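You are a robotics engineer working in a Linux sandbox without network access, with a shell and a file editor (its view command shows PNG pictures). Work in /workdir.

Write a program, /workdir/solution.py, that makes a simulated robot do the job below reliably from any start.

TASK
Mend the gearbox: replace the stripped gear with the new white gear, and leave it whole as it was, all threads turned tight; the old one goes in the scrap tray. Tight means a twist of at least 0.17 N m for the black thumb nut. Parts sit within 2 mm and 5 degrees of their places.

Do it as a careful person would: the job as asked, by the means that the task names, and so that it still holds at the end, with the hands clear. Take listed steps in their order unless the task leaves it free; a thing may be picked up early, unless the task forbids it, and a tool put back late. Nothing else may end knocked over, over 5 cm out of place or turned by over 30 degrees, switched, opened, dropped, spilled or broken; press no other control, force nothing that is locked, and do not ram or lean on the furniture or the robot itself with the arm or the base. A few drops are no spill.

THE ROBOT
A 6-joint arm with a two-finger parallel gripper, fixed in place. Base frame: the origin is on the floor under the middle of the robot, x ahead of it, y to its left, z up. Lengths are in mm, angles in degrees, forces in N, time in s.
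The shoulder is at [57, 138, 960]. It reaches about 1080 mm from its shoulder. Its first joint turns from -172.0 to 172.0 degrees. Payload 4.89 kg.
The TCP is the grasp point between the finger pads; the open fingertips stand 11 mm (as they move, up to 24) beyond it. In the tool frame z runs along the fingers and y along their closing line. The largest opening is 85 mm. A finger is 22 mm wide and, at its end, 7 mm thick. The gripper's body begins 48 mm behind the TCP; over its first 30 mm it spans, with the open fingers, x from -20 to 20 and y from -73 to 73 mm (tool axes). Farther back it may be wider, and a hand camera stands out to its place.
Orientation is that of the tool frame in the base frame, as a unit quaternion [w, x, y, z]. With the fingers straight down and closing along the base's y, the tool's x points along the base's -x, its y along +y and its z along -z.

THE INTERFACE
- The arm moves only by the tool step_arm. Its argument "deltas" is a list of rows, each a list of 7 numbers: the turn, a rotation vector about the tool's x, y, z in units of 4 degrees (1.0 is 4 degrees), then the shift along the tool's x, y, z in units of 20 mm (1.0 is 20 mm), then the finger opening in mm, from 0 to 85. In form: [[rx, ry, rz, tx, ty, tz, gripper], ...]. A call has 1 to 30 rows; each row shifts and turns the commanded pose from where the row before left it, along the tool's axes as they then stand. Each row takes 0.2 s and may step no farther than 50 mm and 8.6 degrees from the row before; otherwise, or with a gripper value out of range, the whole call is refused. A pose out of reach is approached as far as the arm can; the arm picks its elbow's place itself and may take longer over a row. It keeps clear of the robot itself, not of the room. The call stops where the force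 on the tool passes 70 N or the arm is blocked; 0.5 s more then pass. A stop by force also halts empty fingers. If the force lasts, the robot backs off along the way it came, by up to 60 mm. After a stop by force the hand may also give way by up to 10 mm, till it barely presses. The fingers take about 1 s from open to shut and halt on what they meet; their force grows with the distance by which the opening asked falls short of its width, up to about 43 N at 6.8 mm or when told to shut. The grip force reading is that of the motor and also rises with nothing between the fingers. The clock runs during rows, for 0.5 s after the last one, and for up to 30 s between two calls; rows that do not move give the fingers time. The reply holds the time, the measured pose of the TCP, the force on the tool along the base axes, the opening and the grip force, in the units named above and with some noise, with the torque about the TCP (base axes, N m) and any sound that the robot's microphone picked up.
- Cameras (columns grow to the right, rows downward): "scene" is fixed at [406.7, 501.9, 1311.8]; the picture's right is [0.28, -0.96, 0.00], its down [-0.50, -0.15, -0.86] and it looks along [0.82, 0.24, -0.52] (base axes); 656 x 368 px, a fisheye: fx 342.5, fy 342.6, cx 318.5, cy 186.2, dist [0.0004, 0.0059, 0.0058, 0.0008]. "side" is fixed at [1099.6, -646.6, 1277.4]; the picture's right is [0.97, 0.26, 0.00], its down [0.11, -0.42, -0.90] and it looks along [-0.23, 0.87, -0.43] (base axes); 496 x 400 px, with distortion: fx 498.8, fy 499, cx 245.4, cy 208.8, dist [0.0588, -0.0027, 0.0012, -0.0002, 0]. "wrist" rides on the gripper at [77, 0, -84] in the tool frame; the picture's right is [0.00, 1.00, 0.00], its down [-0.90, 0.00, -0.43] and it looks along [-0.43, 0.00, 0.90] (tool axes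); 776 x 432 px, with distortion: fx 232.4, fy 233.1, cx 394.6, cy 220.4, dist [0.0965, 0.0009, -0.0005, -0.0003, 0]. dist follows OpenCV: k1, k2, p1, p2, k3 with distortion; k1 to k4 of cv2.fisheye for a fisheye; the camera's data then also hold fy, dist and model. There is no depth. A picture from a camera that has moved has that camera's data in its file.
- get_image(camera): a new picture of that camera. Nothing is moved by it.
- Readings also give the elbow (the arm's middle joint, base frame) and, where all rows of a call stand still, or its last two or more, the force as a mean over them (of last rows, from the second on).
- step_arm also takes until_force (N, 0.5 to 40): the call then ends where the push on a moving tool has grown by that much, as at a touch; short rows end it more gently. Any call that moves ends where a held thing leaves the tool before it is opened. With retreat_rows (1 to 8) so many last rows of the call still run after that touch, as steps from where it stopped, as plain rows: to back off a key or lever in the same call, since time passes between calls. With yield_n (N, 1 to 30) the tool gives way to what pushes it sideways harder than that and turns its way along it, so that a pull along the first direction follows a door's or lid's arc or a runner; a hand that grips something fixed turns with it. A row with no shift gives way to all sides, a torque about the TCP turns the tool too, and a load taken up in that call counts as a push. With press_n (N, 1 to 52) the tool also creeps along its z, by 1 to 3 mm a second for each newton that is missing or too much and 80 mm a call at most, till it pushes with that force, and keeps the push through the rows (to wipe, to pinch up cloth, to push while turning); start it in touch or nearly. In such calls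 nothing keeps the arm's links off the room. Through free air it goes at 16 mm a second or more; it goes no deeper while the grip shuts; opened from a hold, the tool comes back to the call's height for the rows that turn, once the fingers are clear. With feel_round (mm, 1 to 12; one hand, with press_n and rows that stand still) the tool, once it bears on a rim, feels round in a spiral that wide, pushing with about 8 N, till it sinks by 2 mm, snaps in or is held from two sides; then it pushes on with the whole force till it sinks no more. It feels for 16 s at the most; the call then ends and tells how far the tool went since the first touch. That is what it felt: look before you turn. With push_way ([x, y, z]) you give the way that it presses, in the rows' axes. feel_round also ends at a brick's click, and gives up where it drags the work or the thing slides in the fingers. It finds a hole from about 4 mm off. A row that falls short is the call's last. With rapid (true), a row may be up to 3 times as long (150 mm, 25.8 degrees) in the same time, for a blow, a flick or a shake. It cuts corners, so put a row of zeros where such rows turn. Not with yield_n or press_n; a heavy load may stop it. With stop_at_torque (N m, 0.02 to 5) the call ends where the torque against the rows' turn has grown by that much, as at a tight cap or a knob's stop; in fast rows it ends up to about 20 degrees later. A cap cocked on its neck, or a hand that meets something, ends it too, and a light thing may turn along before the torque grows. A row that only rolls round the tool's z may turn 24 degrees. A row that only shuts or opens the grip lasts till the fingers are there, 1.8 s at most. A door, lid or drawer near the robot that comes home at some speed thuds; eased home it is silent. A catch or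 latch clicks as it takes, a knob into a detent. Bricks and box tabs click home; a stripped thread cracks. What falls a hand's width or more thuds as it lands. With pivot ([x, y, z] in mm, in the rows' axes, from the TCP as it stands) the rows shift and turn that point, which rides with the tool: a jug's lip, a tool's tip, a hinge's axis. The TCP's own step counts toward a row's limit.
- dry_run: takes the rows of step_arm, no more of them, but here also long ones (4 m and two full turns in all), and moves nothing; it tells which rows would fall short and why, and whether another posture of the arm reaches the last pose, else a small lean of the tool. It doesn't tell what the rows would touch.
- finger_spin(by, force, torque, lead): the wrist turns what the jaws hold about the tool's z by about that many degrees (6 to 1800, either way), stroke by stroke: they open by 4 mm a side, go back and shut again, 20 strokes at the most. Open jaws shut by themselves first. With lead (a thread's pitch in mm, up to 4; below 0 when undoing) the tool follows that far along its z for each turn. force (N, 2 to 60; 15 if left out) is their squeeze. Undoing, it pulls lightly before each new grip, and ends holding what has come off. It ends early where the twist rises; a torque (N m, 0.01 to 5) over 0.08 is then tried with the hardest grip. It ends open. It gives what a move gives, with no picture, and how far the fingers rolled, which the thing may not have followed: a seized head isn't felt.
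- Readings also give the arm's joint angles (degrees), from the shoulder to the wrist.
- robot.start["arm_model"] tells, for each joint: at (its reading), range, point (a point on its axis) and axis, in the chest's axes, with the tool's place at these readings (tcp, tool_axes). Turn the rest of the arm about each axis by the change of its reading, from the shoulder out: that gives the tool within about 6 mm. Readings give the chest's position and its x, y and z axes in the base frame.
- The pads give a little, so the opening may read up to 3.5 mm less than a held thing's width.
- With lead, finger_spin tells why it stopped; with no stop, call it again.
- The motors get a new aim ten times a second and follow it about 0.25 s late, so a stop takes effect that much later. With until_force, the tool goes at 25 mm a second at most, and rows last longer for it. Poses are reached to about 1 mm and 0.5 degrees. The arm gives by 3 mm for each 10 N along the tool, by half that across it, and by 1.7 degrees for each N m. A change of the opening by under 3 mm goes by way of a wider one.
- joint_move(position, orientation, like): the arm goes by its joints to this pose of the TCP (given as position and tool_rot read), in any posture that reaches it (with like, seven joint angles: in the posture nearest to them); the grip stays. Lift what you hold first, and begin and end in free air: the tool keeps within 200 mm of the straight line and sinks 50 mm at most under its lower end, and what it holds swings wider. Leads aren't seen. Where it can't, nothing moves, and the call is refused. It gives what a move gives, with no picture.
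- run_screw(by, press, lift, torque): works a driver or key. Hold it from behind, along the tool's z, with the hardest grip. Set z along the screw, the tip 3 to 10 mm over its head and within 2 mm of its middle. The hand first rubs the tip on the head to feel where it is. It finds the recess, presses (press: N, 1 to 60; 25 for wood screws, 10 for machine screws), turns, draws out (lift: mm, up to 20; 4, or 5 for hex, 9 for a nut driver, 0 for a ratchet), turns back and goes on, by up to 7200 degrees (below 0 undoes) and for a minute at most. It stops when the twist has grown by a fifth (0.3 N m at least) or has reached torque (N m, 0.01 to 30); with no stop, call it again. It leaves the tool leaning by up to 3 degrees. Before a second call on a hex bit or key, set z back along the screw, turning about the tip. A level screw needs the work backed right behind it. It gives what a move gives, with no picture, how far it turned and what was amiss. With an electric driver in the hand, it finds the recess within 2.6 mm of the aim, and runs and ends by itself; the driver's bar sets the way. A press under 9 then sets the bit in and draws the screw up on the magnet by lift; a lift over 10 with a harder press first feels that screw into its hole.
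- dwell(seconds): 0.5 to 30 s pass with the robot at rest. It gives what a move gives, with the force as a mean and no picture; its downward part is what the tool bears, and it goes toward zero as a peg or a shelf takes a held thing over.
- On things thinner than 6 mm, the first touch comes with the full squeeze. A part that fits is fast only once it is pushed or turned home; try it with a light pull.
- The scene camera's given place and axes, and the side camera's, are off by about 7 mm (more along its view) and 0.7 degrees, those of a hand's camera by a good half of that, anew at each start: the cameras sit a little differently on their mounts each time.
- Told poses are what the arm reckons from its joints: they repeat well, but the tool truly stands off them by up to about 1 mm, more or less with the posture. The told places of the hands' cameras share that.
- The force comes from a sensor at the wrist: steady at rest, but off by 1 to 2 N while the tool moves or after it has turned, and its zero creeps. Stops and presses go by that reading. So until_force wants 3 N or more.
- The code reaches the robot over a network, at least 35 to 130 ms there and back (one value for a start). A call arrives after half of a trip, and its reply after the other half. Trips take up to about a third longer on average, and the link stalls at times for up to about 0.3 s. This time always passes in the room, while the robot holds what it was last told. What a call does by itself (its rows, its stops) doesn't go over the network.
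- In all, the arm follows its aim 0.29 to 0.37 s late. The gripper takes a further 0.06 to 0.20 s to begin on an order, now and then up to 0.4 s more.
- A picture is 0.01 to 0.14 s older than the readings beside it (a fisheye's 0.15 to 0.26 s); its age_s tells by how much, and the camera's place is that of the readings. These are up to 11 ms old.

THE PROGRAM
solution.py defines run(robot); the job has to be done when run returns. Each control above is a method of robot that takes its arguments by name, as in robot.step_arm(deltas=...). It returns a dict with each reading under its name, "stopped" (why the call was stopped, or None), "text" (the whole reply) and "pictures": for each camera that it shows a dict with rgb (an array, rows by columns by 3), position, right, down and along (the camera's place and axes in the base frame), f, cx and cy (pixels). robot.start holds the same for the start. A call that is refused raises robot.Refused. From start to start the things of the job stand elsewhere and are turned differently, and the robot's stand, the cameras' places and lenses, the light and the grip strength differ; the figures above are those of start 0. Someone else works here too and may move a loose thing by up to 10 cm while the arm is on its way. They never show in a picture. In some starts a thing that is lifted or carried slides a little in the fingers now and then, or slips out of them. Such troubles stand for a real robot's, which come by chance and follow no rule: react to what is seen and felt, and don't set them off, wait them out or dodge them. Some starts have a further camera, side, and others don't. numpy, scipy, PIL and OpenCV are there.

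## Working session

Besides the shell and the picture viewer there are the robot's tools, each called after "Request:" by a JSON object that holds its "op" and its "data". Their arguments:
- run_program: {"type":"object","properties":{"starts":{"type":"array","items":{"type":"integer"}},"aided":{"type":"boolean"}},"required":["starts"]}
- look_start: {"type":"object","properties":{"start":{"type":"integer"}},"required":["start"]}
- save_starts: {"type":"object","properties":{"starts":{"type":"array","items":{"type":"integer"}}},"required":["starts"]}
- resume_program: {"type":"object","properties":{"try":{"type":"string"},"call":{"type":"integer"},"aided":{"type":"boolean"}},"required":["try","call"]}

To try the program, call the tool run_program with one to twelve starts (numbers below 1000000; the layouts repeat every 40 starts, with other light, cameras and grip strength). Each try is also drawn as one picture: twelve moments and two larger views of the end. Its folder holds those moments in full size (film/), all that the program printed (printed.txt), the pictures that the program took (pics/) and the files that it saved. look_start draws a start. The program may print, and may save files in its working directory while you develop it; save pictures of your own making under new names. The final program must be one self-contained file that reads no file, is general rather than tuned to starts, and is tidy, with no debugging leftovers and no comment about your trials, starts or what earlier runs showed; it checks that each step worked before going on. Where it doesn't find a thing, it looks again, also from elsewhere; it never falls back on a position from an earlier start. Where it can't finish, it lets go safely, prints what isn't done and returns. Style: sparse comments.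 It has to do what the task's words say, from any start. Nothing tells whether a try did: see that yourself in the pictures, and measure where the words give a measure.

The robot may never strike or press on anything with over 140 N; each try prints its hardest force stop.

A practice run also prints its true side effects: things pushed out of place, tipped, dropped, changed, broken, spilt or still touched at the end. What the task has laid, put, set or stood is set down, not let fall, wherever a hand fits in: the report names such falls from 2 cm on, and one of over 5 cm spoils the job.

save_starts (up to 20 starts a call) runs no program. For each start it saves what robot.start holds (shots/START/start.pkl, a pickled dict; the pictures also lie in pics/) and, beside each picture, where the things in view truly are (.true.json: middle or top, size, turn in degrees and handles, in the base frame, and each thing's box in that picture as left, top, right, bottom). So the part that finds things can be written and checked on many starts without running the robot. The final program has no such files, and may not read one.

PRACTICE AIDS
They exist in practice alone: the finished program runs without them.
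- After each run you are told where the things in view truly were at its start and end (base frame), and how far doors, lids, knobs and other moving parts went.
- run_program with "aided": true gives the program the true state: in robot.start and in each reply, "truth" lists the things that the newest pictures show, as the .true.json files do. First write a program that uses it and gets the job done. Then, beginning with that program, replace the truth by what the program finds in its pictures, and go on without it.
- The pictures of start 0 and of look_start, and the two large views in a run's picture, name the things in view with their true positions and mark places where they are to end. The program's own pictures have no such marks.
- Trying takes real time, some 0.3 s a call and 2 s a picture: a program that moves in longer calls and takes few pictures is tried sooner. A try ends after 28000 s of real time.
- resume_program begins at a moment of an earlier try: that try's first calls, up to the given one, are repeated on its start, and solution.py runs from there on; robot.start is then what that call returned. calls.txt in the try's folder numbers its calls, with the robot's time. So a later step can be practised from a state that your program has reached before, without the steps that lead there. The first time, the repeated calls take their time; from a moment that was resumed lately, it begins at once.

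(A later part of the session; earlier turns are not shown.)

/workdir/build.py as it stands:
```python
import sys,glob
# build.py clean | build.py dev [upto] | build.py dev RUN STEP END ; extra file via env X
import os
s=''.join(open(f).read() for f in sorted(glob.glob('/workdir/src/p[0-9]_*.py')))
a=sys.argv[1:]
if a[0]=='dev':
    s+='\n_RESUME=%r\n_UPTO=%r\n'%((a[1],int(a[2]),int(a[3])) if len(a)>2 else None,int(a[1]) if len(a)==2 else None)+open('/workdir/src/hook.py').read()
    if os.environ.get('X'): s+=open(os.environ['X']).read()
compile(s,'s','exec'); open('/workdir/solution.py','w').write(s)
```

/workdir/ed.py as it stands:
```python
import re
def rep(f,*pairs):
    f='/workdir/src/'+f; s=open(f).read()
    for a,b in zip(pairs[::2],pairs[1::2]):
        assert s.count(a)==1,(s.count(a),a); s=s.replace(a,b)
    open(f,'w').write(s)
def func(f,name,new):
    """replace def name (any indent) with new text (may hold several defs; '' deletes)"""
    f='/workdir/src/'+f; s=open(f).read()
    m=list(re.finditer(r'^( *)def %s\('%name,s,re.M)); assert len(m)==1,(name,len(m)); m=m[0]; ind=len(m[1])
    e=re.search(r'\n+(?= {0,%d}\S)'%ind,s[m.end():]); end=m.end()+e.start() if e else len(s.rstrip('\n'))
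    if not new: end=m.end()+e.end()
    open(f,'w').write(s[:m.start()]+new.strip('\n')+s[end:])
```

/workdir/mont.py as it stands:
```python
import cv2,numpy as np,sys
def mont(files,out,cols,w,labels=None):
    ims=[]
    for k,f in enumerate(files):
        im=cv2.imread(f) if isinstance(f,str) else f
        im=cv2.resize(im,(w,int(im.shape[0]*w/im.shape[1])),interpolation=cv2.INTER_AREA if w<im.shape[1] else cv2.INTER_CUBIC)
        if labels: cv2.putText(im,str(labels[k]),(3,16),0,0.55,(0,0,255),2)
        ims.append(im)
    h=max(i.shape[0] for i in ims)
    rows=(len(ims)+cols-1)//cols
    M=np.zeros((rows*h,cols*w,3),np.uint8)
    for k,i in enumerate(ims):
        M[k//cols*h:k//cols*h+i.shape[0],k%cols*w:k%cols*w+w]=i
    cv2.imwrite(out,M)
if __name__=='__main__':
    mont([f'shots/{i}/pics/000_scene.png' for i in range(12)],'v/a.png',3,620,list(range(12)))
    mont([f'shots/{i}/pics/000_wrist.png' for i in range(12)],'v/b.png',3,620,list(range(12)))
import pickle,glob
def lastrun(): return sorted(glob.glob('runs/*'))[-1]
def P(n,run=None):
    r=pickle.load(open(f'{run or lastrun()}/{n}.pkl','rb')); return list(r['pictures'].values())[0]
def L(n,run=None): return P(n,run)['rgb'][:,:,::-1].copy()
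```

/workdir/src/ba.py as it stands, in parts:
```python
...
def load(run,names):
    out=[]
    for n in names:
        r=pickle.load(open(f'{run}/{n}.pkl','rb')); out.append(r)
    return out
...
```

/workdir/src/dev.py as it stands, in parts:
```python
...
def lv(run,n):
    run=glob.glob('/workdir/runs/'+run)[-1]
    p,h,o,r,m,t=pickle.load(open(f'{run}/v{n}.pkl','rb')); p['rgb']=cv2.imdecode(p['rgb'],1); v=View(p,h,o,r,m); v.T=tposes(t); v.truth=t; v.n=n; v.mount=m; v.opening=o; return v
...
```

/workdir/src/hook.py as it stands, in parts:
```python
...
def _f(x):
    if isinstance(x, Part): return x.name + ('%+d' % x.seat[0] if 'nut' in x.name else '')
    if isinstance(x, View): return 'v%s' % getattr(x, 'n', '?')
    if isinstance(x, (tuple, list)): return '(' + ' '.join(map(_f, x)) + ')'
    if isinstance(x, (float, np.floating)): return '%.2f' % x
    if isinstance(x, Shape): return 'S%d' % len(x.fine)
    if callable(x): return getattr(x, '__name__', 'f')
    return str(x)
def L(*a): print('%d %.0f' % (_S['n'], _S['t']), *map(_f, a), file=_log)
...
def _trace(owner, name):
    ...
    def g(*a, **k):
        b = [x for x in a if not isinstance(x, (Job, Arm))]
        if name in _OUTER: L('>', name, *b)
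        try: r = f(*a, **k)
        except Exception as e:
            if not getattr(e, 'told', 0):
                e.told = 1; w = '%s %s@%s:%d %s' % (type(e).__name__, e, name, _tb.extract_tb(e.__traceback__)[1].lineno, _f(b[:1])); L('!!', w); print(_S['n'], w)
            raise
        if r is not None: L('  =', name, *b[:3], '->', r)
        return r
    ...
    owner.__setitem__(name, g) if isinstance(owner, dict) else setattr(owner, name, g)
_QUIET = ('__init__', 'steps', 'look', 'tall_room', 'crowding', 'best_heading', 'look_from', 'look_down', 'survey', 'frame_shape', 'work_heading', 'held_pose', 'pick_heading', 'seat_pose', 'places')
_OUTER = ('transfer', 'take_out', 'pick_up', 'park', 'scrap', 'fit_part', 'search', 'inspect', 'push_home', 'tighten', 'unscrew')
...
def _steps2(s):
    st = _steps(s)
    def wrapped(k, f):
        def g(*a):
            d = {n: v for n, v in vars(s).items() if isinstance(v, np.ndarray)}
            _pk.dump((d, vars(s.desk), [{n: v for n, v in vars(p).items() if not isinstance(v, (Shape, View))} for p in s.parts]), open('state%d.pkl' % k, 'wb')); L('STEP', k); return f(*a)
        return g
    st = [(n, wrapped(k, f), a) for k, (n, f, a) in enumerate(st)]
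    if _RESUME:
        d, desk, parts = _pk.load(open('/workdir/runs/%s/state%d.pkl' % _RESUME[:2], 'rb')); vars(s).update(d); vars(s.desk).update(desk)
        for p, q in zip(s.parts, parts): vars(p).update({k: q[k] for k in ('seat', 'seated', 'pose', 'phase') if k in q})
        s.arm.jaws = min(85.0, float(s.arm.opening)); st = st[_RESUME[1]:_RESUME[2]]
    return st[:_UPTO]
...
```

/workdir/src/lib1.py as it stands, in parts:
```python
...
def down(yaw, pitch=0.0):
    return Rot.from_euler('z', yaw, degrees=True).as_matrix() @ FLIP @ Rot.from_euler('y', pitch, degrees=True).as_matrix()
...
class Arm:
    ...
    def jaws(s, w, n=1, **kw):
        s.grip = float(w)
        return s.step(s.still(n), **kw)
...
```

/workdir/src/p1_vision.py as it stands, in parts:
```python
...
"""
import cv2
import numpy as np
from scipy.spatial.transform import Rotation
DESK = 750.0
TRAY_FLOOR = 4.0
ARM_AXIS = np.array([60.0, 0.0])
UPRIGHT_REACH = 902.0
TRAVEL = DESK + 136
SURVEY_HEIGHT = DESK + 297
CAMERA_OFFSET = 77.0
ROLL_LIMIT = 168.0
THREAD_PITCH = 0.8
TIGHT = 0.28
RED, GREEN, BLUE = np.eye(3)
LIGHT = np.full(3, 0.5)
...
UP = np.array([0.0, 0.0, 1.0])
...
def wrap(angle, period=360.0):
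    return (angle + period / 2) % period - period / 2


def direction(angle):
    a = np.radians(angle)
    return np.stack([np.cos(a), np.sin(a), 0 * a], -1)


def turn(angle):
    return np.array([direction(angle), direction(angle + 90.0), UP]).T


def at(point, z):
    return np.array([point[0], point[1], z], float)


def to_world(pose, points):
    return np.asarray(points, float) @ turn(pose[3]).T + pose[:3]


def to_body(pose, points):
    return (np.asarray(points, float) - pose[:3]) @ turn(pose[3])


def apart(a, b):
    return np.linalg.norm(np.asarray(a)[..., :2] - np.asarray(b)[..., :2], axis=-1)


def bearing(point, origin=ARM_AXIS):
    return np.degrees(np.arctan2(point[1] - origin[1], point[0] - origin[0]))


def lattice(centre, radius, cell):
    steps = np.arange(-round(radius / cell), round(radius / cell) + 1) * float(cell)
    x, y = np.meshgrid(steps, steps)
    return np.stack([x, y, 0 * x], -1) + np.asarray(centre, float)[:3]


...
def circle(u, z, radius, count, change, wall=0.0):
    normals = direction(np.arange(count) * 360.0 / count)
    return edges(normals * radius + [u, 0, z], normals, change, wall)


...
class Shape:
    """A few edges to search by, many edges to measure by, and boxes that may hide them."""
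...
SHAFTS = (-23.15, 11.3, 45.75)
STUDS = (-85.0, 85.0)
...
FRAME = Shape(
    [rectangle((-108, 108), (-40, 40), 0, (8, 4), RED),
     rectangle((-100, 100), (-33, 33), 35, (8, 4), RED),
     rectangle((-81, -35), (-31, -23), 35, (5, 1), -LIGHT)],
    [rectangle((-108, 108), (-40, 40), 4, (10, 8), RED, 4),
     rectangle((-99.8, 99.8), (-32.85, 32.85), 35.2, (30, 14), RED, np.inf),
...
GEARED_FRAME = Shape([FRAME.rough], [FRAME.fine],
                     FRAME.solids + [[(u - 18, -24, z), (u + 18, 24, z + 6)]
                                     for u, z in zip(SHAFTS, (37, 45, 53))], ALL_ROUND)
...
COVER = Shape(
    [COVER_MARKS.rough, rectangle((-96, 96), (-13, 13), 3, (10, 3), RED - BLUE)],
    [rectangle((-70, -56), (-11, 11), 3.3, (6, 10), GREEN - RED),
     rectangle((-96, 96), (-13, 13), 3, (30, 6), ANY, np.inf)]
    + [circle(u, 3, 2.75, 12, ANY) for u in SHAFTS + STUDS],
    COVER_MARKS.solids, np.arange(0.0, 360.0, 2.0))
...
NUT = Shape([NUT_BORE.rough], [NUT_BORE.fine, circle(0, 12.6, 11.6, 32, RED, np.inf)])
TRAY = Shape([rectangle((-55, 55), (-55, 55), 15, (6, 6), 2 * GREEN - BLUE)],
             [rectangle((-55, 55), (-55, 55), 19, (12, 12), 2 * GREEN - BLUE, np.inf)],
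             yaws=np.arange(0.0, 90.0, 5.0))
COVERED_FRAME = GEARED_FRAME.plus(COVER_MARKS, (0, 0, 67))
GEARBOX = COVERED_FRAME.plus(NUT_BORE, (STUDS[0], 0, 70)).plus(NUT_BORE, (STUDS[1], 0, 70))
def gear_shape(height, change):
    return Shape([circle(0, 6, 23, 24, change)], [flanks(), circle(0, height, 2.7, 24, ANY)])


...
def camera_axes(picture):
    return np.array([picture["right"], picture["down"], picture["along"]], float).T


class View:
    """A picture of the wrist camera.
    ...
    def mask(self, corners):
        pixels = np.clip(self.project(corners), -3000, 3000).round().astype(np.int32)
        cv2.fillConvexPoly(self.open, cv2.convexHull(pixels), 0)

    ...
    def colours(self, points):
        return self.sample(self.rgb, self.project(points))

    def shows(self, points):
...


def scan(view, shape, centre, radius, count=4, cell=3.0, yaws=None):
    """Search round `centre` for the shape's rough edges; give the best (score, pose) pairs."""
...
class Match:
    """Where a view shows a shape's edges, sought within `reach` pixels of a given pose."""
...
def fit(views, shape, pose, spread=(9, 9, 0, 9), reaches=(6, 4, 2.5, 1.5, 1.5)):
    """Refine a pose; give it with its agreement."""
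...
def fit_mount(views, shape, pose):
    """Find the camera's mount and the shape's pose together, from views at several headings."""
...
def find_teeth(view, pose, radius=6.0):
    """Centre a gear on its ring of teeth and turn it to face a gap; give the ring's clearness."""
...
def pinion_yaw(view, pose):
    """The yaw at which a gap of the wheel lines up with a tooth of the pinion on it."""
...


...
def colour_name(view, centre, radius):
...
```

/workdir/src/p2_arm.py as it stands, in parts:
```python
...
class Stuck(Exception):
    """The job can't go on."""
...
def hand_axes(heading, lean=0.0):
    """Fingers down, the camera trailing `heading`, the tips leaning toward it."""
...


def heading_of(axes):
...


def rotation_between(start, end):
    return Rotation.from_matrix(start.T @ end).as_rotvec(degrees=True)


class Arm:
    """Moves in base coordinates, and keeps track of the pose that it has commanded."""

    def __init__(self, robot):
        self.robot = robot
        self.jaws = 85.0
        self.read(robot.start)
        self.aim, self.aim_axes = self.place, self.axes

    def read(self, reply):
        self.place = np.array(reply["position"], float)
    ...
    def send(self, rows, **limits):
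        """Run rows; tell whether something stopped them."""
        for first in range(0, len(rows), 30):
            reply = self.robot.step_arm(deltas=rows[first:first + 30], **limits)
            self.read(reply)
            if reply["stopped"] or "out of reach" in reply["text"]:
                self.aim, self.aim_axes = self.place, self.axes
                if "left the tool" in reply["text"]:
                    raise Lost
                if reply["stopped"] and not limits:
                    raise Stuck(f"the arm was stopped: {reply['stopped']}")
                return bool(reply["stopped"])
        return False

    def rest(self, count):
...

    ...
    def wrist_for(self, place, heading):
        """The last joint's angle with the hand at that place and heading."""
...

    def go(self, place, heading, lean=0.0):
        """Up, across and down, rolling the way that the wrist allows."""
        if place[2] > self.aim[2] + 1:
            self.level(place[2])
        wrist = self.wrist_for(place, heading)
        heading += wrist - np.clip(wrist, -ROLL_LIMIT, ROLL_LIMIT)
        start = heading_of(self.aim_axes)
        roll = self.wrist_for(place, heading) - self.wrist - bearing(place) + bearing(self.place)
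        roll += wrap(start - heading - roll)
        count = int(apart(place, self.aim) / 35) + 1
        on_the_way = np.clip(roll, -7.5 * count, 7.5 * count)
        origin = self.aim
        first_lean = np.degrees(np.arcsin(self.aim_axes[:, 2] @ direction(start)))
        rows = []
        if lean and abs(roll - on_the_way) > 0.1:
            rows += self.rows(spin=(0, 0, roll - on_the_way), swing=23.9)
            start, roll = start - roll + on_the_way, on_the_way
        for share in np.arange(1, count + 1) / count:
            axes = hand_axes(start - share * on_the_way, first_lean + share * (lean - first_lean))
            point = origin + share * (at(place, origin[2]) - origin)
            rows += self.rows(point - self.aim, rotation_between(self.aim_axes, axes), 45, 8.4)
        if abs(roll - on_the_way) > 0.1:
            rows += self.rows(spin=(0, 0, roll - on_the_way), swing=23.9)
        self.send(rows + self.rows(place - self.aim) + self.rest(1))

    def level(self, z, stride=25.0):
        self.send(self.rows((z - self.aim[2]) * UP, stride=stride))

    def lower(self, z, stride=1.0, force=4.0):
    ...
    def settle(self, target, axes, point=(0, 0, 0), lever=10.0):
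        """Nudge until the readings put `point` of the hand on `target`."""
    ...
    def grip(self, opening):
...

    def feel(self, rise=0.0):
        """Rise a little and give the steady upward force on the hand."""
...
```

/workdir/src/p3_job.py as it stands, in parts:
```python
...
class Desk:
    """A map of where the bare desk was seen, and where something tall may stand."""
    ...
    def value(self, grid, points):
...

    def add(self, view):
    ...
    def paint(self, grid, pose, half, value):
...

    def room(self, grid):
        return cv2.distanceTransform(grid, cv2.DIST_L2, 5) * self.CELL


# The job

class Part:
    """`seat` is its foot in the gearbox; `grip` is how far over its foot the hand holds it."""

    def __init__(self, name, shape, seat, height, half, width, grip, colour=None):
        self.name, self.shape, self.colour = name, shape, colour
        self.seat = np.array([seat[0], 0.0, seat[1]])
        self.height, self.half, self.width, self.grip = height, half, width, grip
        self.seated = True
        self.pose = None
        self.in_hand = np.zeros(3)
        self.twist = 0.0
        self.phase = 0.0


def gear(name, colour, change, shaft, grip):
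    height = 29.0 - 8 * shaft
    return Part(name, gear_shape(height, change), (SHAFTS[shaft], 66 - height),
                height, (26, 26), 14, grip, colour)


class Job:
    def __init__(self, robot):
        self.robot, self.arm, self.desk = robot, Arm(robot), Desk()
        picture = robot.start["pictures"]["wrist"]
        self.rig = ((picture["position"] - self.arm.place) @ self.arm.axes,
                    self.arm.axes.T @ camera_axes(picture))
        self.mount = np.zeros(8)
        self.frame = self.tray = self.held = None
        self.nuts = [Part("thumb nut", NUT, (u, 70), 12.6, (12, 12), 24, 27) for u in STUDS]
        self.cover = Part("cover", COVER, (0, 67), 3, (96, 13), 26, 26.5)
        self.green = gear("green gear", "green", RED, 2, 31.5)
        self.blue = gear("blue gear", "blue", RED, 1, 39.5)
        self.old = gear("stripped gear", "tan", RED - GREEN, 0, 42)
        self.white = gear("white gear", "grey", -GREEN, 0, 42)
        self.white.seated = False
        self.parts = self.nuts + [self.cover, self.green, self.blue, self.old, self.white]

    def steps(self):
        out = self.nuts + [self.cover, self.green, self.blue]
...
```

```bash
cd /workdir; python - <<'E'
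from ed import *
rep('p2_arm.py',"""        self.jaws = 85.0
        self.read(robot.start)
        self.aim, self.aim_axes = self.place, self.axes
""","""        self.jaws = 85.0
        self.read(robot.start)
        self.aim, self.aim_axes = self.place, self.axes
        self.open_space = self.place
""",
"""            if reply["stopped"] or "out of reach" in reply["text"]:
                self.aim, self.aim_axes = self.place, self.axes
                if "left the tool" in reply["text"]:
                    raise Lost
""","""            empty = self.jaws == 0 and (self.opening < 2 or "left the tool" in reply["text"])
            if empty or reply["stopped"] or "out of reach" in reply["text"]:
                self.aim, self.aim_axes = self.place, self.axes
                if empty:
                    raise Lost
""",
"""def rotation_between(""","""def lean_of(axes):
    return np.degrees(np.arcsin(axes[:, 2] @ direction(heading_of(axes))))


def rotation_between(""")
func('p2_arm.py','go','''
    def go(self, place, heading, lean=0.0):
        """Up, across and down; a long roll is made at the end that has more room."""
        if self.aim[2] < min(place[2], TRAVEL) - 1:
            self.level(min(place[2], TRAVEL))
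        wrist = self.wrist_for(place, heading)
        heading += wrist - np.clip(wrist, -ROLL_LIMIT, ROLL_LIMIT)
        origin, start, first_lean = self.aim, heading_of(self.aim_axes), lean_of(self.aim_axes)
        roll = self.wrist_for(place, heading) - self.wrist - bearing(place) + bearing(self.place)
        roll += wrap(start - heading - roll)
        way = at(place, max(place[2], min(origin[2], TRAVEL))) - origin
        count = int(max(np.linalg.norm(way) / 35, abs(lean - first_lean) / 7)) + 1
        on_the_way = np.clip(roll, -7.5 * count, 7.5 * count)
        early = late = 0.0
        if lean or (first_lean < 3
                    and apart(origin, self.open_space) < apart(place, self.open_space)):
            early = roll - on_the_way
        else:
            late = roll - on_the_way
        rows = self.rows(spin=(0, 0, early), swing=23.9) if early else []
        for share in np.arange(1, count + 1) / count:
            axes = hand_axes(start - early - share * on_the_way,
                             first_lean + share * (lean - first_lean))
            rows += self.rows(origin + share * way - self.aim,
                              rotation_between(self.aim_axes, axes), 45, 8.4)
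        rows += self.rows(spin=(0, 0, late), swing=23.9) if late else []
        self.send(rows + self.rows(place - self.aim) + self.rest(1))
''')
func('p2_arm.py','lower','''
    def lower(self, z, stride=5.0, force=8.0):
        """Go down to `z` or to a touch; tell whether it touched."""
        return self.send(self.rows((z - self.aim[2]) * UP, stride=stride), until_force=force)
''')
s=open('src/p3_job.py').read()
a=s.index('# The job')
s=s[:a]+'''# The job

class Part:
    """`seat` is its foot in the gearbox; `grip` is how far over its foot the hand holds it."""

    def __init__(self, name, shape, seat, height, half, width, grip, colour=None):
        self.name, self.shape, self.colour = name, shape, colour
        self.seat = np.array([seat[0], 0.0, seat[1]])
        self.height, self.half, self.width, self.grip = height, half, width, grip
        self.seated = True
        self.proud = 0.0
        self.phase = 0.0
        self.pose = None
        self.in_hand = np.zeros(3)
        self.twist = 0.0


def gear(name, colour, change, shaft, grip):
    height = 29.0 - 8 * shaft
    return Part(name, gear_shape(height, change), (SHAFTS[shaft], 66 - height),
                height, (26, 26), 14, grip, colour)


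def best(scored):
    return max(scored, key=lambda item: item[0], default=(0, None))[1]


class Job:
    def __init__(self, robot):
        self.robot, self.arm, self.desk = robot, Arm(robot), Desk()
        picture = robot.start["pictures"]["wrist"]
        self.rig = ((picture["position"] - self.arm.place) @ self.arm.axes,
                    self.arm.axes.T @ camera_axes(picture))
        self.mount = np.zeros(8)
        self.frame = self.tray = self.held = None
        self.nuts = [Part(f"{which} thumb nut", NUT, (u, 70), 12.6, (12, 12), 24, 27)
                     for which, u in zip(("left", "right"), STUDS)]
        self.cover = Part("cover", COVER, (0, 67), 3, (96, 13), 26, 26.5)
        self.green = gear("green gear", "green", RED, 2, 31.5)
        self.blue = gear("blue gear", "blue", RED, 1, 39.5)
        self.old = gear("stripped gear", "tan", RED - GREEN, 0, 42)
        self.white = gear("white gear", "grey", -GREEN, 0, 42)
        self.white.seated = False
        self.parts = self.nuts + [self.cover, self.green, self.blue, self.old, self.white]

    def steps(self):
        out = self.nuts + [self.cover, self.green, self.blue]
        return ([("find the gearbox, the scrap tray and the white gear", self.prepare, ())]
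                + [(f"take off the {p.name}", self.transfer, (p, self.park)) for p in out]
                + [("scrap the stripped gear", self.transfer, (self.old, self.scrap))]
                + [(f"fit the {p.name}", self.transfer, (p, self.fit_part))
                   for p in [self.white] + out[::-1]]
                + [("check the finished work", self.inspect, ())])

    # Choosing where to stand

    def tall_room(self):
        low = self.desk.low.copy()
        for part in self.parts:
            if part.pose is not None and not part.seated:
                self.desk.paint(low, part.pose, np.add(part.half, 12), 1)
        self.desk.paint(low, self.tray, (64, 64), 1)
        low = cv2.morphologyEx(low, cv2.MORPH_CLOSE, np.ones((7, 7)))
        self.desk.paint(low, self.frame, (108, 40), 0)
        return self.desk.room(low)

    def crowding(self, room, places, heading):
        """How close the hand and its camera come to tall things at these places."""
        spots = (((0, 48), 35, 1.0), ((0, -48), 35, 1.0), ((-85, 0), 50, 0.4))
        return sum(weight * np.maximum(need - self.desk.value(
            room, places + turn(heading) @ (*spot, 0)), 0) for spot, need, weight in spots)

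    def strain(self, place, heading):
        """How far the wrist must roll, and how far past the arm's limits the pose lies."""
        wrist = self.arm.wrist_for(place, heading)
        return (abs(wrist - self.arm.wrist) / 40 + 10 * max(abs(wrist) - 160, 0)
                + 10 * max(apart(place, ARM_AXIS) - UPRIGHT_REACH + 20, 0))

    def best_heading(self, point, headings, penalty=0.0):
        room = self.tall_room()
        costs = [self.crowding(room, point[:3], h) + self.strain(point, h) for h in headings]
        return headings[np.argmin(np.add(costs, penalty))]

    def work_heading(self):
        yaw = self.frame[3]
        return yaw if abs(self.arm.wrist_for(self.frame, yaw)) < 150 else yaw + 180

    def pick_heading(self, part):
        pose = part.pose
        if part is self.cover:
            return self.best_heading(pose, pose[3] + np.array([0.0, 180.0]), [0, 30])
        # A gear is taken so that its pinion's teeth end up where they were.
        penalty = abs(wrap(HEADINGS, 36)) if part in (self.white, self.blue) else 0
        return self.best_heading(pose, pose[3] + HEADINGS, penalty)

    def parking_place(self, part, leaning):
        bare = self.desk.bare.copy()
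        for other in self.parts:
            if not other.seated and other is not part:
                self.desk.paint(bare, other.pose, np.add(other.half, 10), 0)
        self.desk.paint(bare, self.frame, (116, 48), 0)
        self.desk.paint(bare, self.tray, (58, 58), 0)
        floor, tall = self.desk.room(bare), self.tall_room()
        seat = to_world(self.frame, part.seat)
        places = lattice(at(seat, DESK), 540, 6).reshape(-1, 3)
        places = places[abs(apart(places, ARM_AXIS) - 660) < 210]
        distance = apart(places, seat) + 2 * np.maximum(apart(places, ARM_AXIS) - 800, 0)
        length, width = part.half
        needs = [((u, 0, 0), width + 18) for u in np.linspace(width - length, length - width, 9)]
        needs += [((0, v, 0), 24) for v in (-part.width, part.width)]
        options = []
        for angle in (0,) if leaning else range(-90, 90, 15):
            heading = self.arm.heading if leaning else self.work_heading() + angle
            spare = np.min([self.desk.value(floor, places + turn(heading) @ spot) - need
                            for spot, need in needs], axis=0)
            if spare.max() >= 0 and abs(self.arm.wrist_for(seat, heading)) < 130:
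                merit = (3 * np.minimum(spare, 15) - distance - abs(angle) / 4
                         - 6 * self.crowding(tall, places, heading) - 1e4 * (spare < 0))
                options.append((merit.max(), np.r_[places[merit.argmax()], heading]))
        return best(options)

    # Looking

    def look(self):
        arm = self.arm
        picture = self.robot.get_image(camera="wrist")["pictures"]["wrist"]
        return View(picture, arm.place, arm.opening, self.rig, self.mount)

    def look_from(self, place, heading):
        self.arm.go(within_reach(place), heading)
        return self.look()

    def look_down(self, point, offset):
        """A close view of the point, with the hand on the side where the gearbox is."""
        places = at(point, TRAVEL) + offset * direction(HEADINGS)
        costs = [self.strain(*stop) + apart(stop[0], self.frame) / 8
                 for stop in zip(places, HEADINGS)]
        return self.look_from(places[np.argmin(costs)], HEADINGS[np.argmin(costs)])

    def survey(self, stops):
        for angle, radius in stops:
            view = self.look_from(at(ARM_AXIS, SURVEY_HEIGHT) + radius * direction(angle), angle)
            self.hide_held(view)
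            self.desk.add(view)
            yield view

    def frame_shape(self):
        if all(nut.seated for nut in self.nuts):
            return GEARBOX
        if self.cover.seated:
            return COVERED_FRAME
        return GEARED_FRAME if self.old.seated or self.white.seated else FRAME

    def spot_frame(self, view, centre, radius):
        shape = self.frame_shape()
        for _, pose in scan(view, shape, at(centre, DESK), radius, 2):
            pose, score = fit([view], shape, pose, (9, 9, 2, 9))
            if score > 0.6 and view.shows(pose[None, :3])[0]:
                yield score, np.r_[pose[:2], DESK, pose[3]]

    def spot_tray(self, view, centre, radius):
        for rough, pose in scan(view, TRAY, at(centre, DESK), radius):
            pose, score = fit([view], TRAY, pose)
            if rough + score > 1.1 and colour_name(view, pose[:3] + 4 * UP, 38) == "red":
                yield rough + score, pose

    def spot_part(self, part, view, centre, radius):
        for rough, pose in scan(view, part.shape, at(centre, DESK + 2), radius, 6):
            if part.colour:
                pose, score = find_teeth(view, pose)
                if score > 0.5 and colour_name(view, pose[:3] + 6 * UP, 18) == part.colour:
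                    yield score, pose
            elif rough > 0.45:
                pose, score = fit([view], part.shape, pose)
                if (score > (0.65 if part is self.cover else 0.8)
                        and colour_name(view, pose[:3] + part.height * UP, 7) == "grey"):
                    yield score, pose

    def leads(self, spot, near):
        """Where a thing may be: where it was, then what shows from higher up, then farther off."""
        def likely(view, centre):
            found = [(apart(pose, near) / 400 - score, pose)
                     for score, pose in spot(view, centre, 280) if self.desk.is_open(pose)]
            return [pose for _, pose in sorted(found, key=lambda item: item[0])[:2]]

        yield near
        for step in ((0, 0), (-70, 0), (0, -70)):
            view = self.look_from(at(near[:2] + step, SURVEY_HEIGHT), bearing(near))
            self.hide_held(view)
            yield from likely(view, near)
        for view in self.survey(NEAR_SURVEY + WIDE_SURVEY):
            yield from likely(view, view.hand)

    def search(self, name, spot, near, offset=CAMERA_OFFSET):
        """Follow the leads until a close view has the thing in its middle."""
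        for point in self.leads(spot, near):
            for _ in range(3):
                view = self.look_down(point, offset)
                self.hide_held(view)
                pose = best((score - apart(pose, point) / 200, pose)
                            for score, pose in spot(view, point, 120))
                if pose is None:
                    break
                if apart(pose, point) < 15:
                    return view, pose
                point = pose
        raise Stuck(f"the {name} is nowhere in sight")

    def find_frame(self):
        self.frame = self.search("gearbox", self.spot_frame, self.frame, 40)[1]

    def find_tray(self):
        view, self.tray = self.search("scrap tray", self.spot_tray, self.tray)
        return view

    def prepare(self):
        spotters = (self.spot_frame, self.spot_tray, partial(self.spot_part, self.white))
        found = [[], [], []]
        for stops in (NEAR_SURVEY, WIDE_SURVEY):
            for view in self.survey(stops):
                for hits, spot in zip(found, spotters):
                    hits += spot(view, view.hand, 300)
            if all(found):
                break
        else:
            raise Stuck("they aren't all in sight")
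        self.frame, self.tray, self.white.pose = map(best, found)
        self.arm.open_space = self.frame
        self.calibrate()

    def calibrate(self):
        """Measure the gearbox and the camera's mount from views all round."""
        for _ in range(3):
            self.find_frame()
            stops = [(to_world(self.frame, (u, 0, z)), self.frame[3] + angle) for u, z, angle in
                     ((-85, 120, 0), (85, 120, 0), (0, 115, 90), (0, 190, 90),
                      (85, 120, 180), (-85, 120, 180), (0, 115, 270))]
            stops.sort(key=lambda stop: self.arm.wrist_for(self.frame, stop[1]))
            views = [self.look_from(*stop) for stop in stops]
            mount, pose, score = fit_mount(views, GEARBOX, self.frame)
            if score > 0.6:
                self.mount, self.frame = mount, pose
                return
        raise Stuck("the views of the gearbox don't agree")

    def track_frame(self, side=90.0):
        """Measure the gearbox from its label's side, where a picture shows it whole."""
        for _ in range(3):
            heading = self.frame[3] + side
            view = self.look_from(at(self.frame, TRAVEL) + 38 * direction(heading), heading)
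            self.hide_held(view)
            pose, score = fit([view], self.frame_shape(), self.frame, (9, 9, 0.3, 9))
            if score > 0.6 and apart(pose, self.frame) < 4:
                self.frame = np.r_[pose[:2], DESK, pose[3]]
                return view
            self.find_frame()
        raise Stuck("the gearbox can't be measured")

    def frame_stands(self, view):
        self.hide_held(view)
        match = Match(view, self.frame_shape(), self.frame, 2.5)
        return match.shown < 25 or match.close > 0.4 * match.shown

    def seat_pose(self, part, proud=0.0):
        return np.r_[to_world(self.frame, part.seat + proud * UP), self.frame[3] + part.phase]

    def spot_seated(self, part, view):
        for proud in (0.0, 3.5, 7.0):
            pose, teeth = self.seat_pose(part, proud), 0.5
            if part.colour:
                pose, teeth = find_teeth(view, pose, 0.0)
            pose, score = fit([view], part.shape, pose, (0.1, 0.1, 3, 0.2), (2.5, 1.5, 1.5))
            if score + teeth > 1.1:
                yield score + teeth, pose

    def is_home(self, part):
        """Look whether the part is on its shaft or studs, and all the way down."""
        part.seated = False
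        for side in (90.0, 50.0):
            pose = best(self.spot_seated(part, self.track_frame(side)))
            if pose is not None:
                proud = pose[2] - DESK - part.seat[2]
                part.seated, part.proud = True, proud * (proud > (3.5 if part.colour else 1.8))
                if not part.proud:
                    return True
        return False

    def is_scrapped(self):
        for _ in range(2):
            pose = best(self.spot_part(self.old, self.find_tray(), self.tray, 40))
            if pose is not None and abs(to_body(self.tray, pose[:3])[:2]).max() < 30:
                return True
        return False

    def hide_held(self, view):
        if self.held:
            (u, v), pose = np.add(self.held.half, 2), self.held_pose(self.held)
            pose[3] = self.arm.heading
            view.mask(to_world(pose, [(a * u, b * v, z) for a in (-1, 1) for b in (-1, 1)
                                      for z in (0, 14)]))

    def held_pose(self, part):
        arm = self.arm
        return np.r_[arm.place + arm.axes @ part.in_hand, arm.heading + part.twist]

    def measure_held(self, part, view, pose):
        """Where the part is between the fingers, given its height."""
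        if part is self.cover:
            return fit([view], COVER, pose, (3, 3, 0, 2), (5, 3, 1.5, 1.5))
        bore = [circle(0, part.height, 2.65, 24, 2 * LIGHT)]
        centres = lattice(pose[:3] + part.height * UP, 4, 0.4).reshape(-1, 1, 3)
        rays = direction(np.arange(0.0, 360.0, 30.0))
        rise = (view.colours(centres + 3.6 * rays) - view.colours(centres + 1.7 * rays)).sum(2)
        middle = centres[np.sort(rise, axis=1)[:, :9].sum(1).argmax(), 0]
        return fit([view], Shape(bore, bore), np.r_[middle[:2], pose[2:]], (3, 3, 0, 0), (2, 1.5))

    # Taking

    def close_on(self, part):
        self.arm.grip(0)
        if not part.width - 4.5 < self.arm.opening < part.width + 2:
            raise Lost
        self.held = part

    def note_grip(self, part, pose):
        arm = self.arm
        part.pose = pose
        part.in_hand = (pose[:3] - arm.place) @ arm.axes
        part.twist = pose[3] - arm.heading

    def grasp(self, part, place, axes):
        arm = self.arm
        arm.settle(place, axes, lever=part.half[0])
        if arm.lower(place[2], 3) and arm.place[2] > place[2] + 2.5:
            raise Lost
        self.close_on(part)

    def take_out(self, part):
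        arm = self.arm
        arm.jaws = part.width + 14.0
        for _ in range(3):
            self.track_frame()
            heading = self.work_heading()
            part.pose = pose = self.seat_pose(part, part.proud)
            if self.frame_stands(self.look_from(at(pose, TRAVEL - 14), heading)):
                break
        if part in self.nuts:
            arm.roll(ROLL_LIMIT - arm.wrist)
            heading = heading_of(arm.aim_axes)
        if arm.lower(pose[2] + part.grip + 18):
            raise Lost
        self.grasp(part, pose[:3] + part.grip * UP, hand_axes(heading))
        self.note_grip(part, pose)
        if part in self.nuts:
            self.unscrew(part)
        part.seated = False
        if arm.send(arm.rows((78 - part.seat[2]) * UP, stride=4), until_force=15):
            raise Lost
        arm.level(TRAVEL)

    def regrip_nut(self, nut, wrist, place):
        """Open, roll back and shut again; give the force that was read with open jaws."""
        arm = self.arm
        self.held = None
        arm.grip(nut.width + 9)
        unloaded = arm.force[2]
        arm.send(arm.rows(spin=(0, 0, wrist - arm.wrist), swing=23.9) + arm.rows(place - arm.aim))
        self.close_on(nut)
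        return unloaded

    def on_thread(self, unloaded, steps):
        """A light pull tells whether the nut is held by its stud."""
        return any(unloaded - self.arm.feel(0.8 * bool(k)) > 1.8 for k in range(steps))

    def unscrew(self, nut):
        arm = self.arm
        home, risen, unloaded = arm.aim - nut.proud * UP, nut.proud, None
        for _ in range(12):
            angle = ROLL_LIMIT + arm.wrist
            risen = min(risen + THREAD_PITCH * angle / 360, 6.0)
            arm.roll(-angle, home[2] + risen + 0.5 - arm.aim[2])
            if risen > 4 and unloaded is not None and not self.on_thread(unloaded, 4):
                return
            unloaded = self.regrip_nut(nut, ROLL_LIMIT, home + risen * UP)
        raise Stuck("the nut doesn't come off")

    def pick_up(self, part):
        arm = self.arm
        arm.jaws = part.width + 16.0
        view, pose = self.search(part.name, partial(self.spot_part, part), part.pose,
                                 40 if part is self.cover else CAMERA_OFFSET)
        if part in (self.white, self.blue):
            pose[3] = pinion_yaw(view, pose)
        part.pose = pose
        excess = apart(pose, ARM_AXIS) - UPRIGHT_REACH
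        lean = min(4 + excess / 4, 35) if excess > 0 and part is not self.cover else 0.0
        heading = bearing(pose) if lean else self.pick_heading(part)
        axes = hand_axes(heading, lean)
        offset = (part.grip - 20 + lean / 10) * UP - 20 * axes[:, 2]
        arm.go(within_reach(at(pose[:3] + offset, TRAVEL - 14), lean), heading, lean)
        if arm.lower(pose[2] + offset[2] + 16):
            raise Lost
        arm.settle(pose[:3] + offset, axes, lever=0)
        pose, score = fit([view, self.look()], part.shape, pose, (9, 9, 9, 3), (4, 2.5, 1.5, 1.5))
        floor = DESK + TRAY_FLOOR * (pose[2] > DESK + TRAY_FLOOR / 2)
        if score < 0.5:
            raise Lost
        pose[2] += np.clip((floor - pose[2]) / 2, -1, 1)
        self.grasp(part, pose[:3] + offset, axes)
        self.note_grip(part, self.measure_held(part, self.look(), pose)[0])
        arm.level(TRAVEL)
        if lean:
            raise Askew

    # Putting

    def let_go(self, part):
        arm = self.arm
        self.held = None
        arm.grip(min(max(part.width + 14, arm.opening + 4), 85))
        arm.level(max(TRAVEL, arm.aim[2]))

    def set_down(self, part, floor, slack):
        """Lower the part and let go, unless it meets something over `slack` above the floor."""
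        arm = self.arm
        z = floor + arm.place[2] - self.held_pose(part)[2]
        touched = arm.lower(z + 8, force=6) or arm.lower(z - 12, 1.2, 4)
        if not touched or arm.place[2] > z + slack:
            arm.level(TRAVEL)
            return False
        part.pose = self.held_pose(part)
        self.let_go(part)
        return True

    def park(self, part):
        arm = self.arm
        lean = lean_of(arm.aim_axes)
        lean *= lean > 3
        for slack in (5, 15, 25, 25):
            place = self.parking_place(part, lean > 0)
            if place is None:
                list(self.survey(WIDE_SURVEY))
                continue
            arm.go(at(place, TRAVEL), place[3], lean)
            if self.set_down(part, DESK, slack):
                return True
            self.desk.paint(self.desk.bare, place, (8, 8), 0)
        raise Stuck("there's no free place on the desk")

    def scrap(self, part):
        for slack in (8, 8, 25):
            self.find_tray()
            inward = np.clip(apart(self.tray, ARM_AXIS) - UPRIGHT_REACH, 0, 18)
            place = at(self.tray, TRAVEL) - inward * direction(bearing(self.tray))
            lean = max(apart(place, ARM_AXIS) - UPRIGHT_REACH - 1, 0) / 4
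            self.arm.go(place, bearing(place) if lean else self.best_heading(place, HEADINGS), lean)
            if self.set_down(part, DESK + TRAY_FLOOR, slack):
                return self.is_scrapped()
        raise Askew

    def bring_over(self, part):
        """Carry the part over its seat and see that it hasn't slid in the fingers."""
        period = 15 if part.colour else 360
        for _ in range(3):
            self.track_frame()
            heading, seat = self.work_heading(), self.seat_pose(part)
            if part not in self.nuts:
                heading += wrap(seat[3] - part.twist - heading, period)
            view = self.look_from(at(seat, TRAVEL), heading)
            expected = self.held_pose(part)
            pose, score = self.measure_held(part, view, expected)
            if score < 0.4 or apart(pose, expected) > 0.8:
                raise Askew
            if self.frame_stands(view):
                break
        return heading

    def fit_part(self, part):
        """Try the seat, then ever wider round it, until the part goes on."""
        arm = self.arm
        heading = self.bring_over(part)
        seat = to_world(self.frame, part.seat)
        over_tips = DESK + (70.5 if part.colour else 76) + part.in_hand[2] + 3
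        if part in self.nuts:
            force_drag, torque_drag = self.wind_back()
            heading = heading_of(arm.aim_axes)
        arm.lower(over_tips)
        nudges = [np.zeros(3)] + [r * direction(heading + a) for r, angles in (
            (0.9, (0, 180, 90, 270)), (1.7, (0, 180, 45, 135, 225, 315))) for a in angles]
        for nudge in nudges[:5] if part in self.nuts else nudges:
            arm.settle(seat + nudge, hand_axes(heading), part.in_hand, part.half[0])
            if part in self.nuts:
                part.seated = self.start_nut(part, seat, force_drag)
            elif not arm.lower(over_tips - 8, 1, 4):
                part.seated = self.push_home(part, seat, heading)
                break
            if part.seated:
                self.tighten(part, seat, torque_drag)
                break
            arm.level(over_tips)
            if part in self.nuts:
                arm.roll(-ROLL_LIMIT - arm.wrist)
        if not part.seated:
            arm.level(TRAVEL, 6)
            raise Askew
        part.pose = self.seat_pose(part)
        self.let_go(part)
        return self.is_home(part)

    def push_home(self, part, seat, heading):
        """Slide the part down; turn a gear by little steps until its teeth go in."""
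        arm = self.arm
        z = seat[2] + part.in_hand[2]
        if arm.aim[2] > z + 14:
            arm.lower(z + 10, 3, 6)
        for angle in (0, 2.5, -2.5, 5, -5, 7.5, 1.2, -1.2, 3.7, -3.7, 6.2, -6.2):
            if angle:
                axes = hand_axes(heading + (angle if part.colour else angle / 12))
                arm.send(arm.rows(2 * UP) + arm.rows(spin=rotation_between(arm.aim_axes, axes)))
            arm.lower(z - 4, 1.2, 5)
            if arm.place[2] < z + 2:
                break
        else:
            return False
        follower = {self.white: self.blue, self.blue: self.green}.get(part)
        if follower:
            follower.phase = -wrap(arm.heading + part.twist - self.frame[3], 36) * 10 / 24
        return True

    def wind_back(self):
        """Roll to the start of a stroke; give what a stroke in free air adds to force and twist."""
        arm = self.arm
        readings = []
        for wrist in (ROLL_LIMIT, -ROLL_LIMIT):
            arm.roll(wrist - arm.wrist)
            readings.append(np.array([arm.feel(), arm.torque]))
        return readings[0] - readings[1]

    def start_nut(self, nut, seat, drag):
        arm = self.arm
        arm.lower(seat[2] + nut.in_hand[2] + 1, 0.7, 3)
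        arm.level(arm.aim[2] - 1.2)
        arm.roll(ROLL_LIMIT - arm.wrist, -0.7)
        return self.on_thread(drag, 7)

    def tighten(self, nut, seat, drag):
        """Run the nut down in quick strokes, then turn it slowly up to the full twist."""
        arm = self.arm
        home, third = seat + nut.grip * UP, 2 * ROLL_LIMIT / 3
        for stroke in range(10):
            place = home + max(4 - 0.75 * stroke, 0) * UP
            self.regrip_nut(nut, -ROLL_LIMIT, place)
            if any(arm.roll(third, -THREAD_PITCH * third / 360,
                            stop_at_torque=0.09 + max(drag / 3, 0)) for _ in range(3)):
                self.regrip_nut(nut, min(arm.wrist, 60), place)
                if arm.roll(75, swing=2.5, stop_at_torque=TIGHT + drag / 9):
                    return
        raise Stuck("the nut doesn't get tight")

    # The whole

    def transfer(self, part, put):
        """Take the part from wherever it is and put it; begin again if that goes wrong."""
        for _ in range(8):
            try:
                try:
                    self.take_out(part) if part.seated else self.pick_up(part)
                    if put(part):
                        return
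                except Askew:
                    self.park(part)
            except Lost:
                if self.held:
                    part.pose = self.held_pose(part)
                self.let_go(part)
                if apart(part.pose, self.seat_pose(part)) < 40:
                    self.is_home(part)
        raise Stuck(f"the {part.name} keeps going astray")

    def inspect(self):
        self.arm.jaws = 85.0
        if not self.is_scrapped():
            self.transfer(self.old, self.scrap)
        if not all(self.is_home(part) for part in [self.cover] + self.nuts):
            raise Stuck("the cover isn't screwed down")

    def withdraw(self):
        """Set down or let go of what is held, and lift the hand clear."""
        part = self.held
        try:
            if part and not part.seated:
                self.park(part)
        finally:
            if self.held and self.held.seated:
                self.let_go(self.held)
            self.arm.level(max(self.arm.aim[2], TRAVEL + 30))


def run(robot):
    job = Job(robot)
    steps = job.steps()
    try:
        while steps:
            _, action, arguments = steps[0]
            action(*arguments)
            steps.pop(0)
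    except (Stuck, robot.Refused) as trouble:
        print(f"Stopped: {trouble}. Not done: " + "; ".join(step[0] for step in steps))
    try:
        job.withdraw()
    except (Stuck, Lost, robot.Refused):
        print("The part in the hand couldn't be set down.")
'''
s=s.replace('''    def room(self, grid):
        return cv2.distanceTransform(grid, cv2.DIST_L2, 5) * self.CELL
''','''    def room(self, grid):
        return cv2.distanceTransform(grid, cv2.DIST_L2, 5) * self.CELL

    def is_open(self, point):
        return self.value(self.low, lattice(point, 72, 8)).mean() > 0.15
''')
open('src/p3_job.py','w').write(s)
rep('p1_vision.py','import cv2\n','from functools import partial\n\nimport cv2\n',
"CAMERA_OFFSET = 77.0\n","NEAR_SURVEY = ((58, 760), (46, 810), (35, 690), (22, 790))  # bearing, distance\nWIDE_SURVEY = ((10, 700), (28, 600), (34, 820), (52, 600), (66, 800), (75, 680))\nHEADINGS = np.arange(0.0, 360.0, 15.0)\nCAMERA_OFFSET = 77.0\n")
rep('p2_arm.py',"class Arm:",'''def within_reach(place, lean=0.0):
    reach = UPRIGHT_REACH + 4 * lean - 0.45 * max(place[2] - TRAVEL, 0)
    return place - max(apart(place, ARM_AXIS) - reach, 0) * direction(bearing(place))


class Arm:''')
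rep('hook.py',"x.name + ('%+d' % x.seat[0] if 'nut' in x.name else '')","x.name","'seat_pose', 'places')","'seat_pose', 'leads', 'strain', 'regrip_nut', 'find_tray')",
"('seat', 'seated', 'pose', 'phase')","('seat', 'seated', 'pose', 'phase', 'proud')","        s.arm.jaws = min(85.0","        s.arm.open_space = s.frame; s.arm.jaws = min(85.0",
"        if r is not None: L('  =', name, *b[:3], '->', r)","        if r is not None and not (name == 'fit' and r[1] < 0.5 and 'spot' in _sys._getframe(1).f_code.co_name + _sys._getframe(1).f_code.co_name.replace('fit_mount', 'spot')): L('  =', name, *b[:3], '->', r)")
E
python build.py dev; python -m pyflakes solution.py 2>&1 | head; awk 'length>100' src/p[123]*.py; grep -h 'wind_back' runs/016*/log.txt runs/015*/log.txt
```

```text
python3.13: No module named pyflakes
363 568   = wind_back -> [-1.28  0.16]
443 703   = wind_back -> [-1.23  0.16]
340 536   = wind_back -> [1.59 0.03]
442 698   = wind_back -> [1.58 0.01]
366 568   = wind_back -> [-1.12  0.01]
461 725   = wind_back -> [-1.26  0.01]
367 573   = wind_back -> [-2.91  0.02]
489 771   = wind_back -> [-3.91  0.05]
350 576   = wind_back -> [-0.62 -0.18]
429 712   = wind_back -> [-0.01 -0.18]
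370 604   = wind_back -> [ 2.06 -0.29]
463 757   = wind_back -> [-0.14 -0.25]
```

```bash
cd /workdir; python - <<'E'
from ed import *
rep('p3_job.py',"for part in [self.cover] + self.nuts):\n            raise Stuck(\"the cover isn't screwed down\")","for part in self.nuts):\n            raise Stuck(\"the cover isn't screwed down\")")
E
cat > /tmp/t14.py <<'E'
exec(open('/workdir/src/dev.py').read())
import re
class R: start=pickle.load(open('/workdir/shots/0/start.pkl','rb'))
J=Job(R); P=[];N=[];D=[]
for s in (7,8,9,12,15,17):
    r='016_start%d'%s; step=0
    for l in open(f'runs/{r}/log.txt'):
        if 'STEP' in l: step=int(l.split()[-1])
        if '= fit ' in l: last=np.array(re.search(r'S\d+ \[(.*?)\]',l)[1].split(),float); sh={280:GEARBOX,248:COVERED_FRAME,168:GEARED_FRAME}.get(int(re.search(r' S(\d+) ',l)[1]))
        m=re.search(r'frame_stands v(\d+)',l)
        if m:
            v=lv(r,int(m[1]))
            if step>6:
                h={10:(98,15),11:(14,14),12:(14,14)}.get(step,(28,28)); g={7:42,8:39.5,9:31.5}.get(step,27)
                v.mask(to_world(np.r_[v.hand-g*UP,heading_of(v.hand_axes)],[(a*h[0],b*h[1],z) for a in (-1,1) for b in (-1,1) for z in (0,14)]))
            k=Match(v,sh,last,2.5); P.append((round(k.close/max(k.shown,1),2),k.shown,step))
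            for a in (0,45,90):
                k=Match(v,sh,last+np.r_[20*direction(last[3]+a),0],2.5); N.append((round(k.close/max(k.shown,1),2),a))
        m=re.search(r'measure_held (.*) v(\d+) \[(.*?)\] -> \(\[(.*?)\] ([\d.]+)',l)
        if m and 'cover' not in l:
            part={'t':J.nuts[0],'g':J.green,'b':J.blue,'s':J.old,'w':J.white}[m[1][0]]
            p,sc=J.measure_held(part,lv(r,int(m[2])),np.array(m[3].split(),float)); d=apart(p,np.array(m[4].split(),float))
            if d>0.2 or sc<0.7: D.append((s,m[2],m[1],round(float(d),2),round(sc,2)))
print(sorted(P)[:14]); print([(a,np.percentile([x for x,b in N if b==a],[50,90])) for a in (0,45,90)]); print(D)
E
python /tmp/t14.py; python build.py dev
```

```text
[(0.63, 71, 8), (0.64, 86, 5), (0.68, 71, 2), (0.7, 56, 4), (0.77, 62, 5), (0.8, 64, 4), (0.83, 63, 5), (0.83, 65, 6), (0.83, 78, 12), (0.83, 81, 12), (0.84, 80, 6), (0.85, 86, 5), (0.86, 57, 9), (0.86, 73, 11)]
[(0, array([0.46, 0.9 ])), (45, array([0.11, 0.18])), (90, array([0.13, 0.21]))]
[(9, '339', 'thumb nut+85', 0.01, 0.54)]
```

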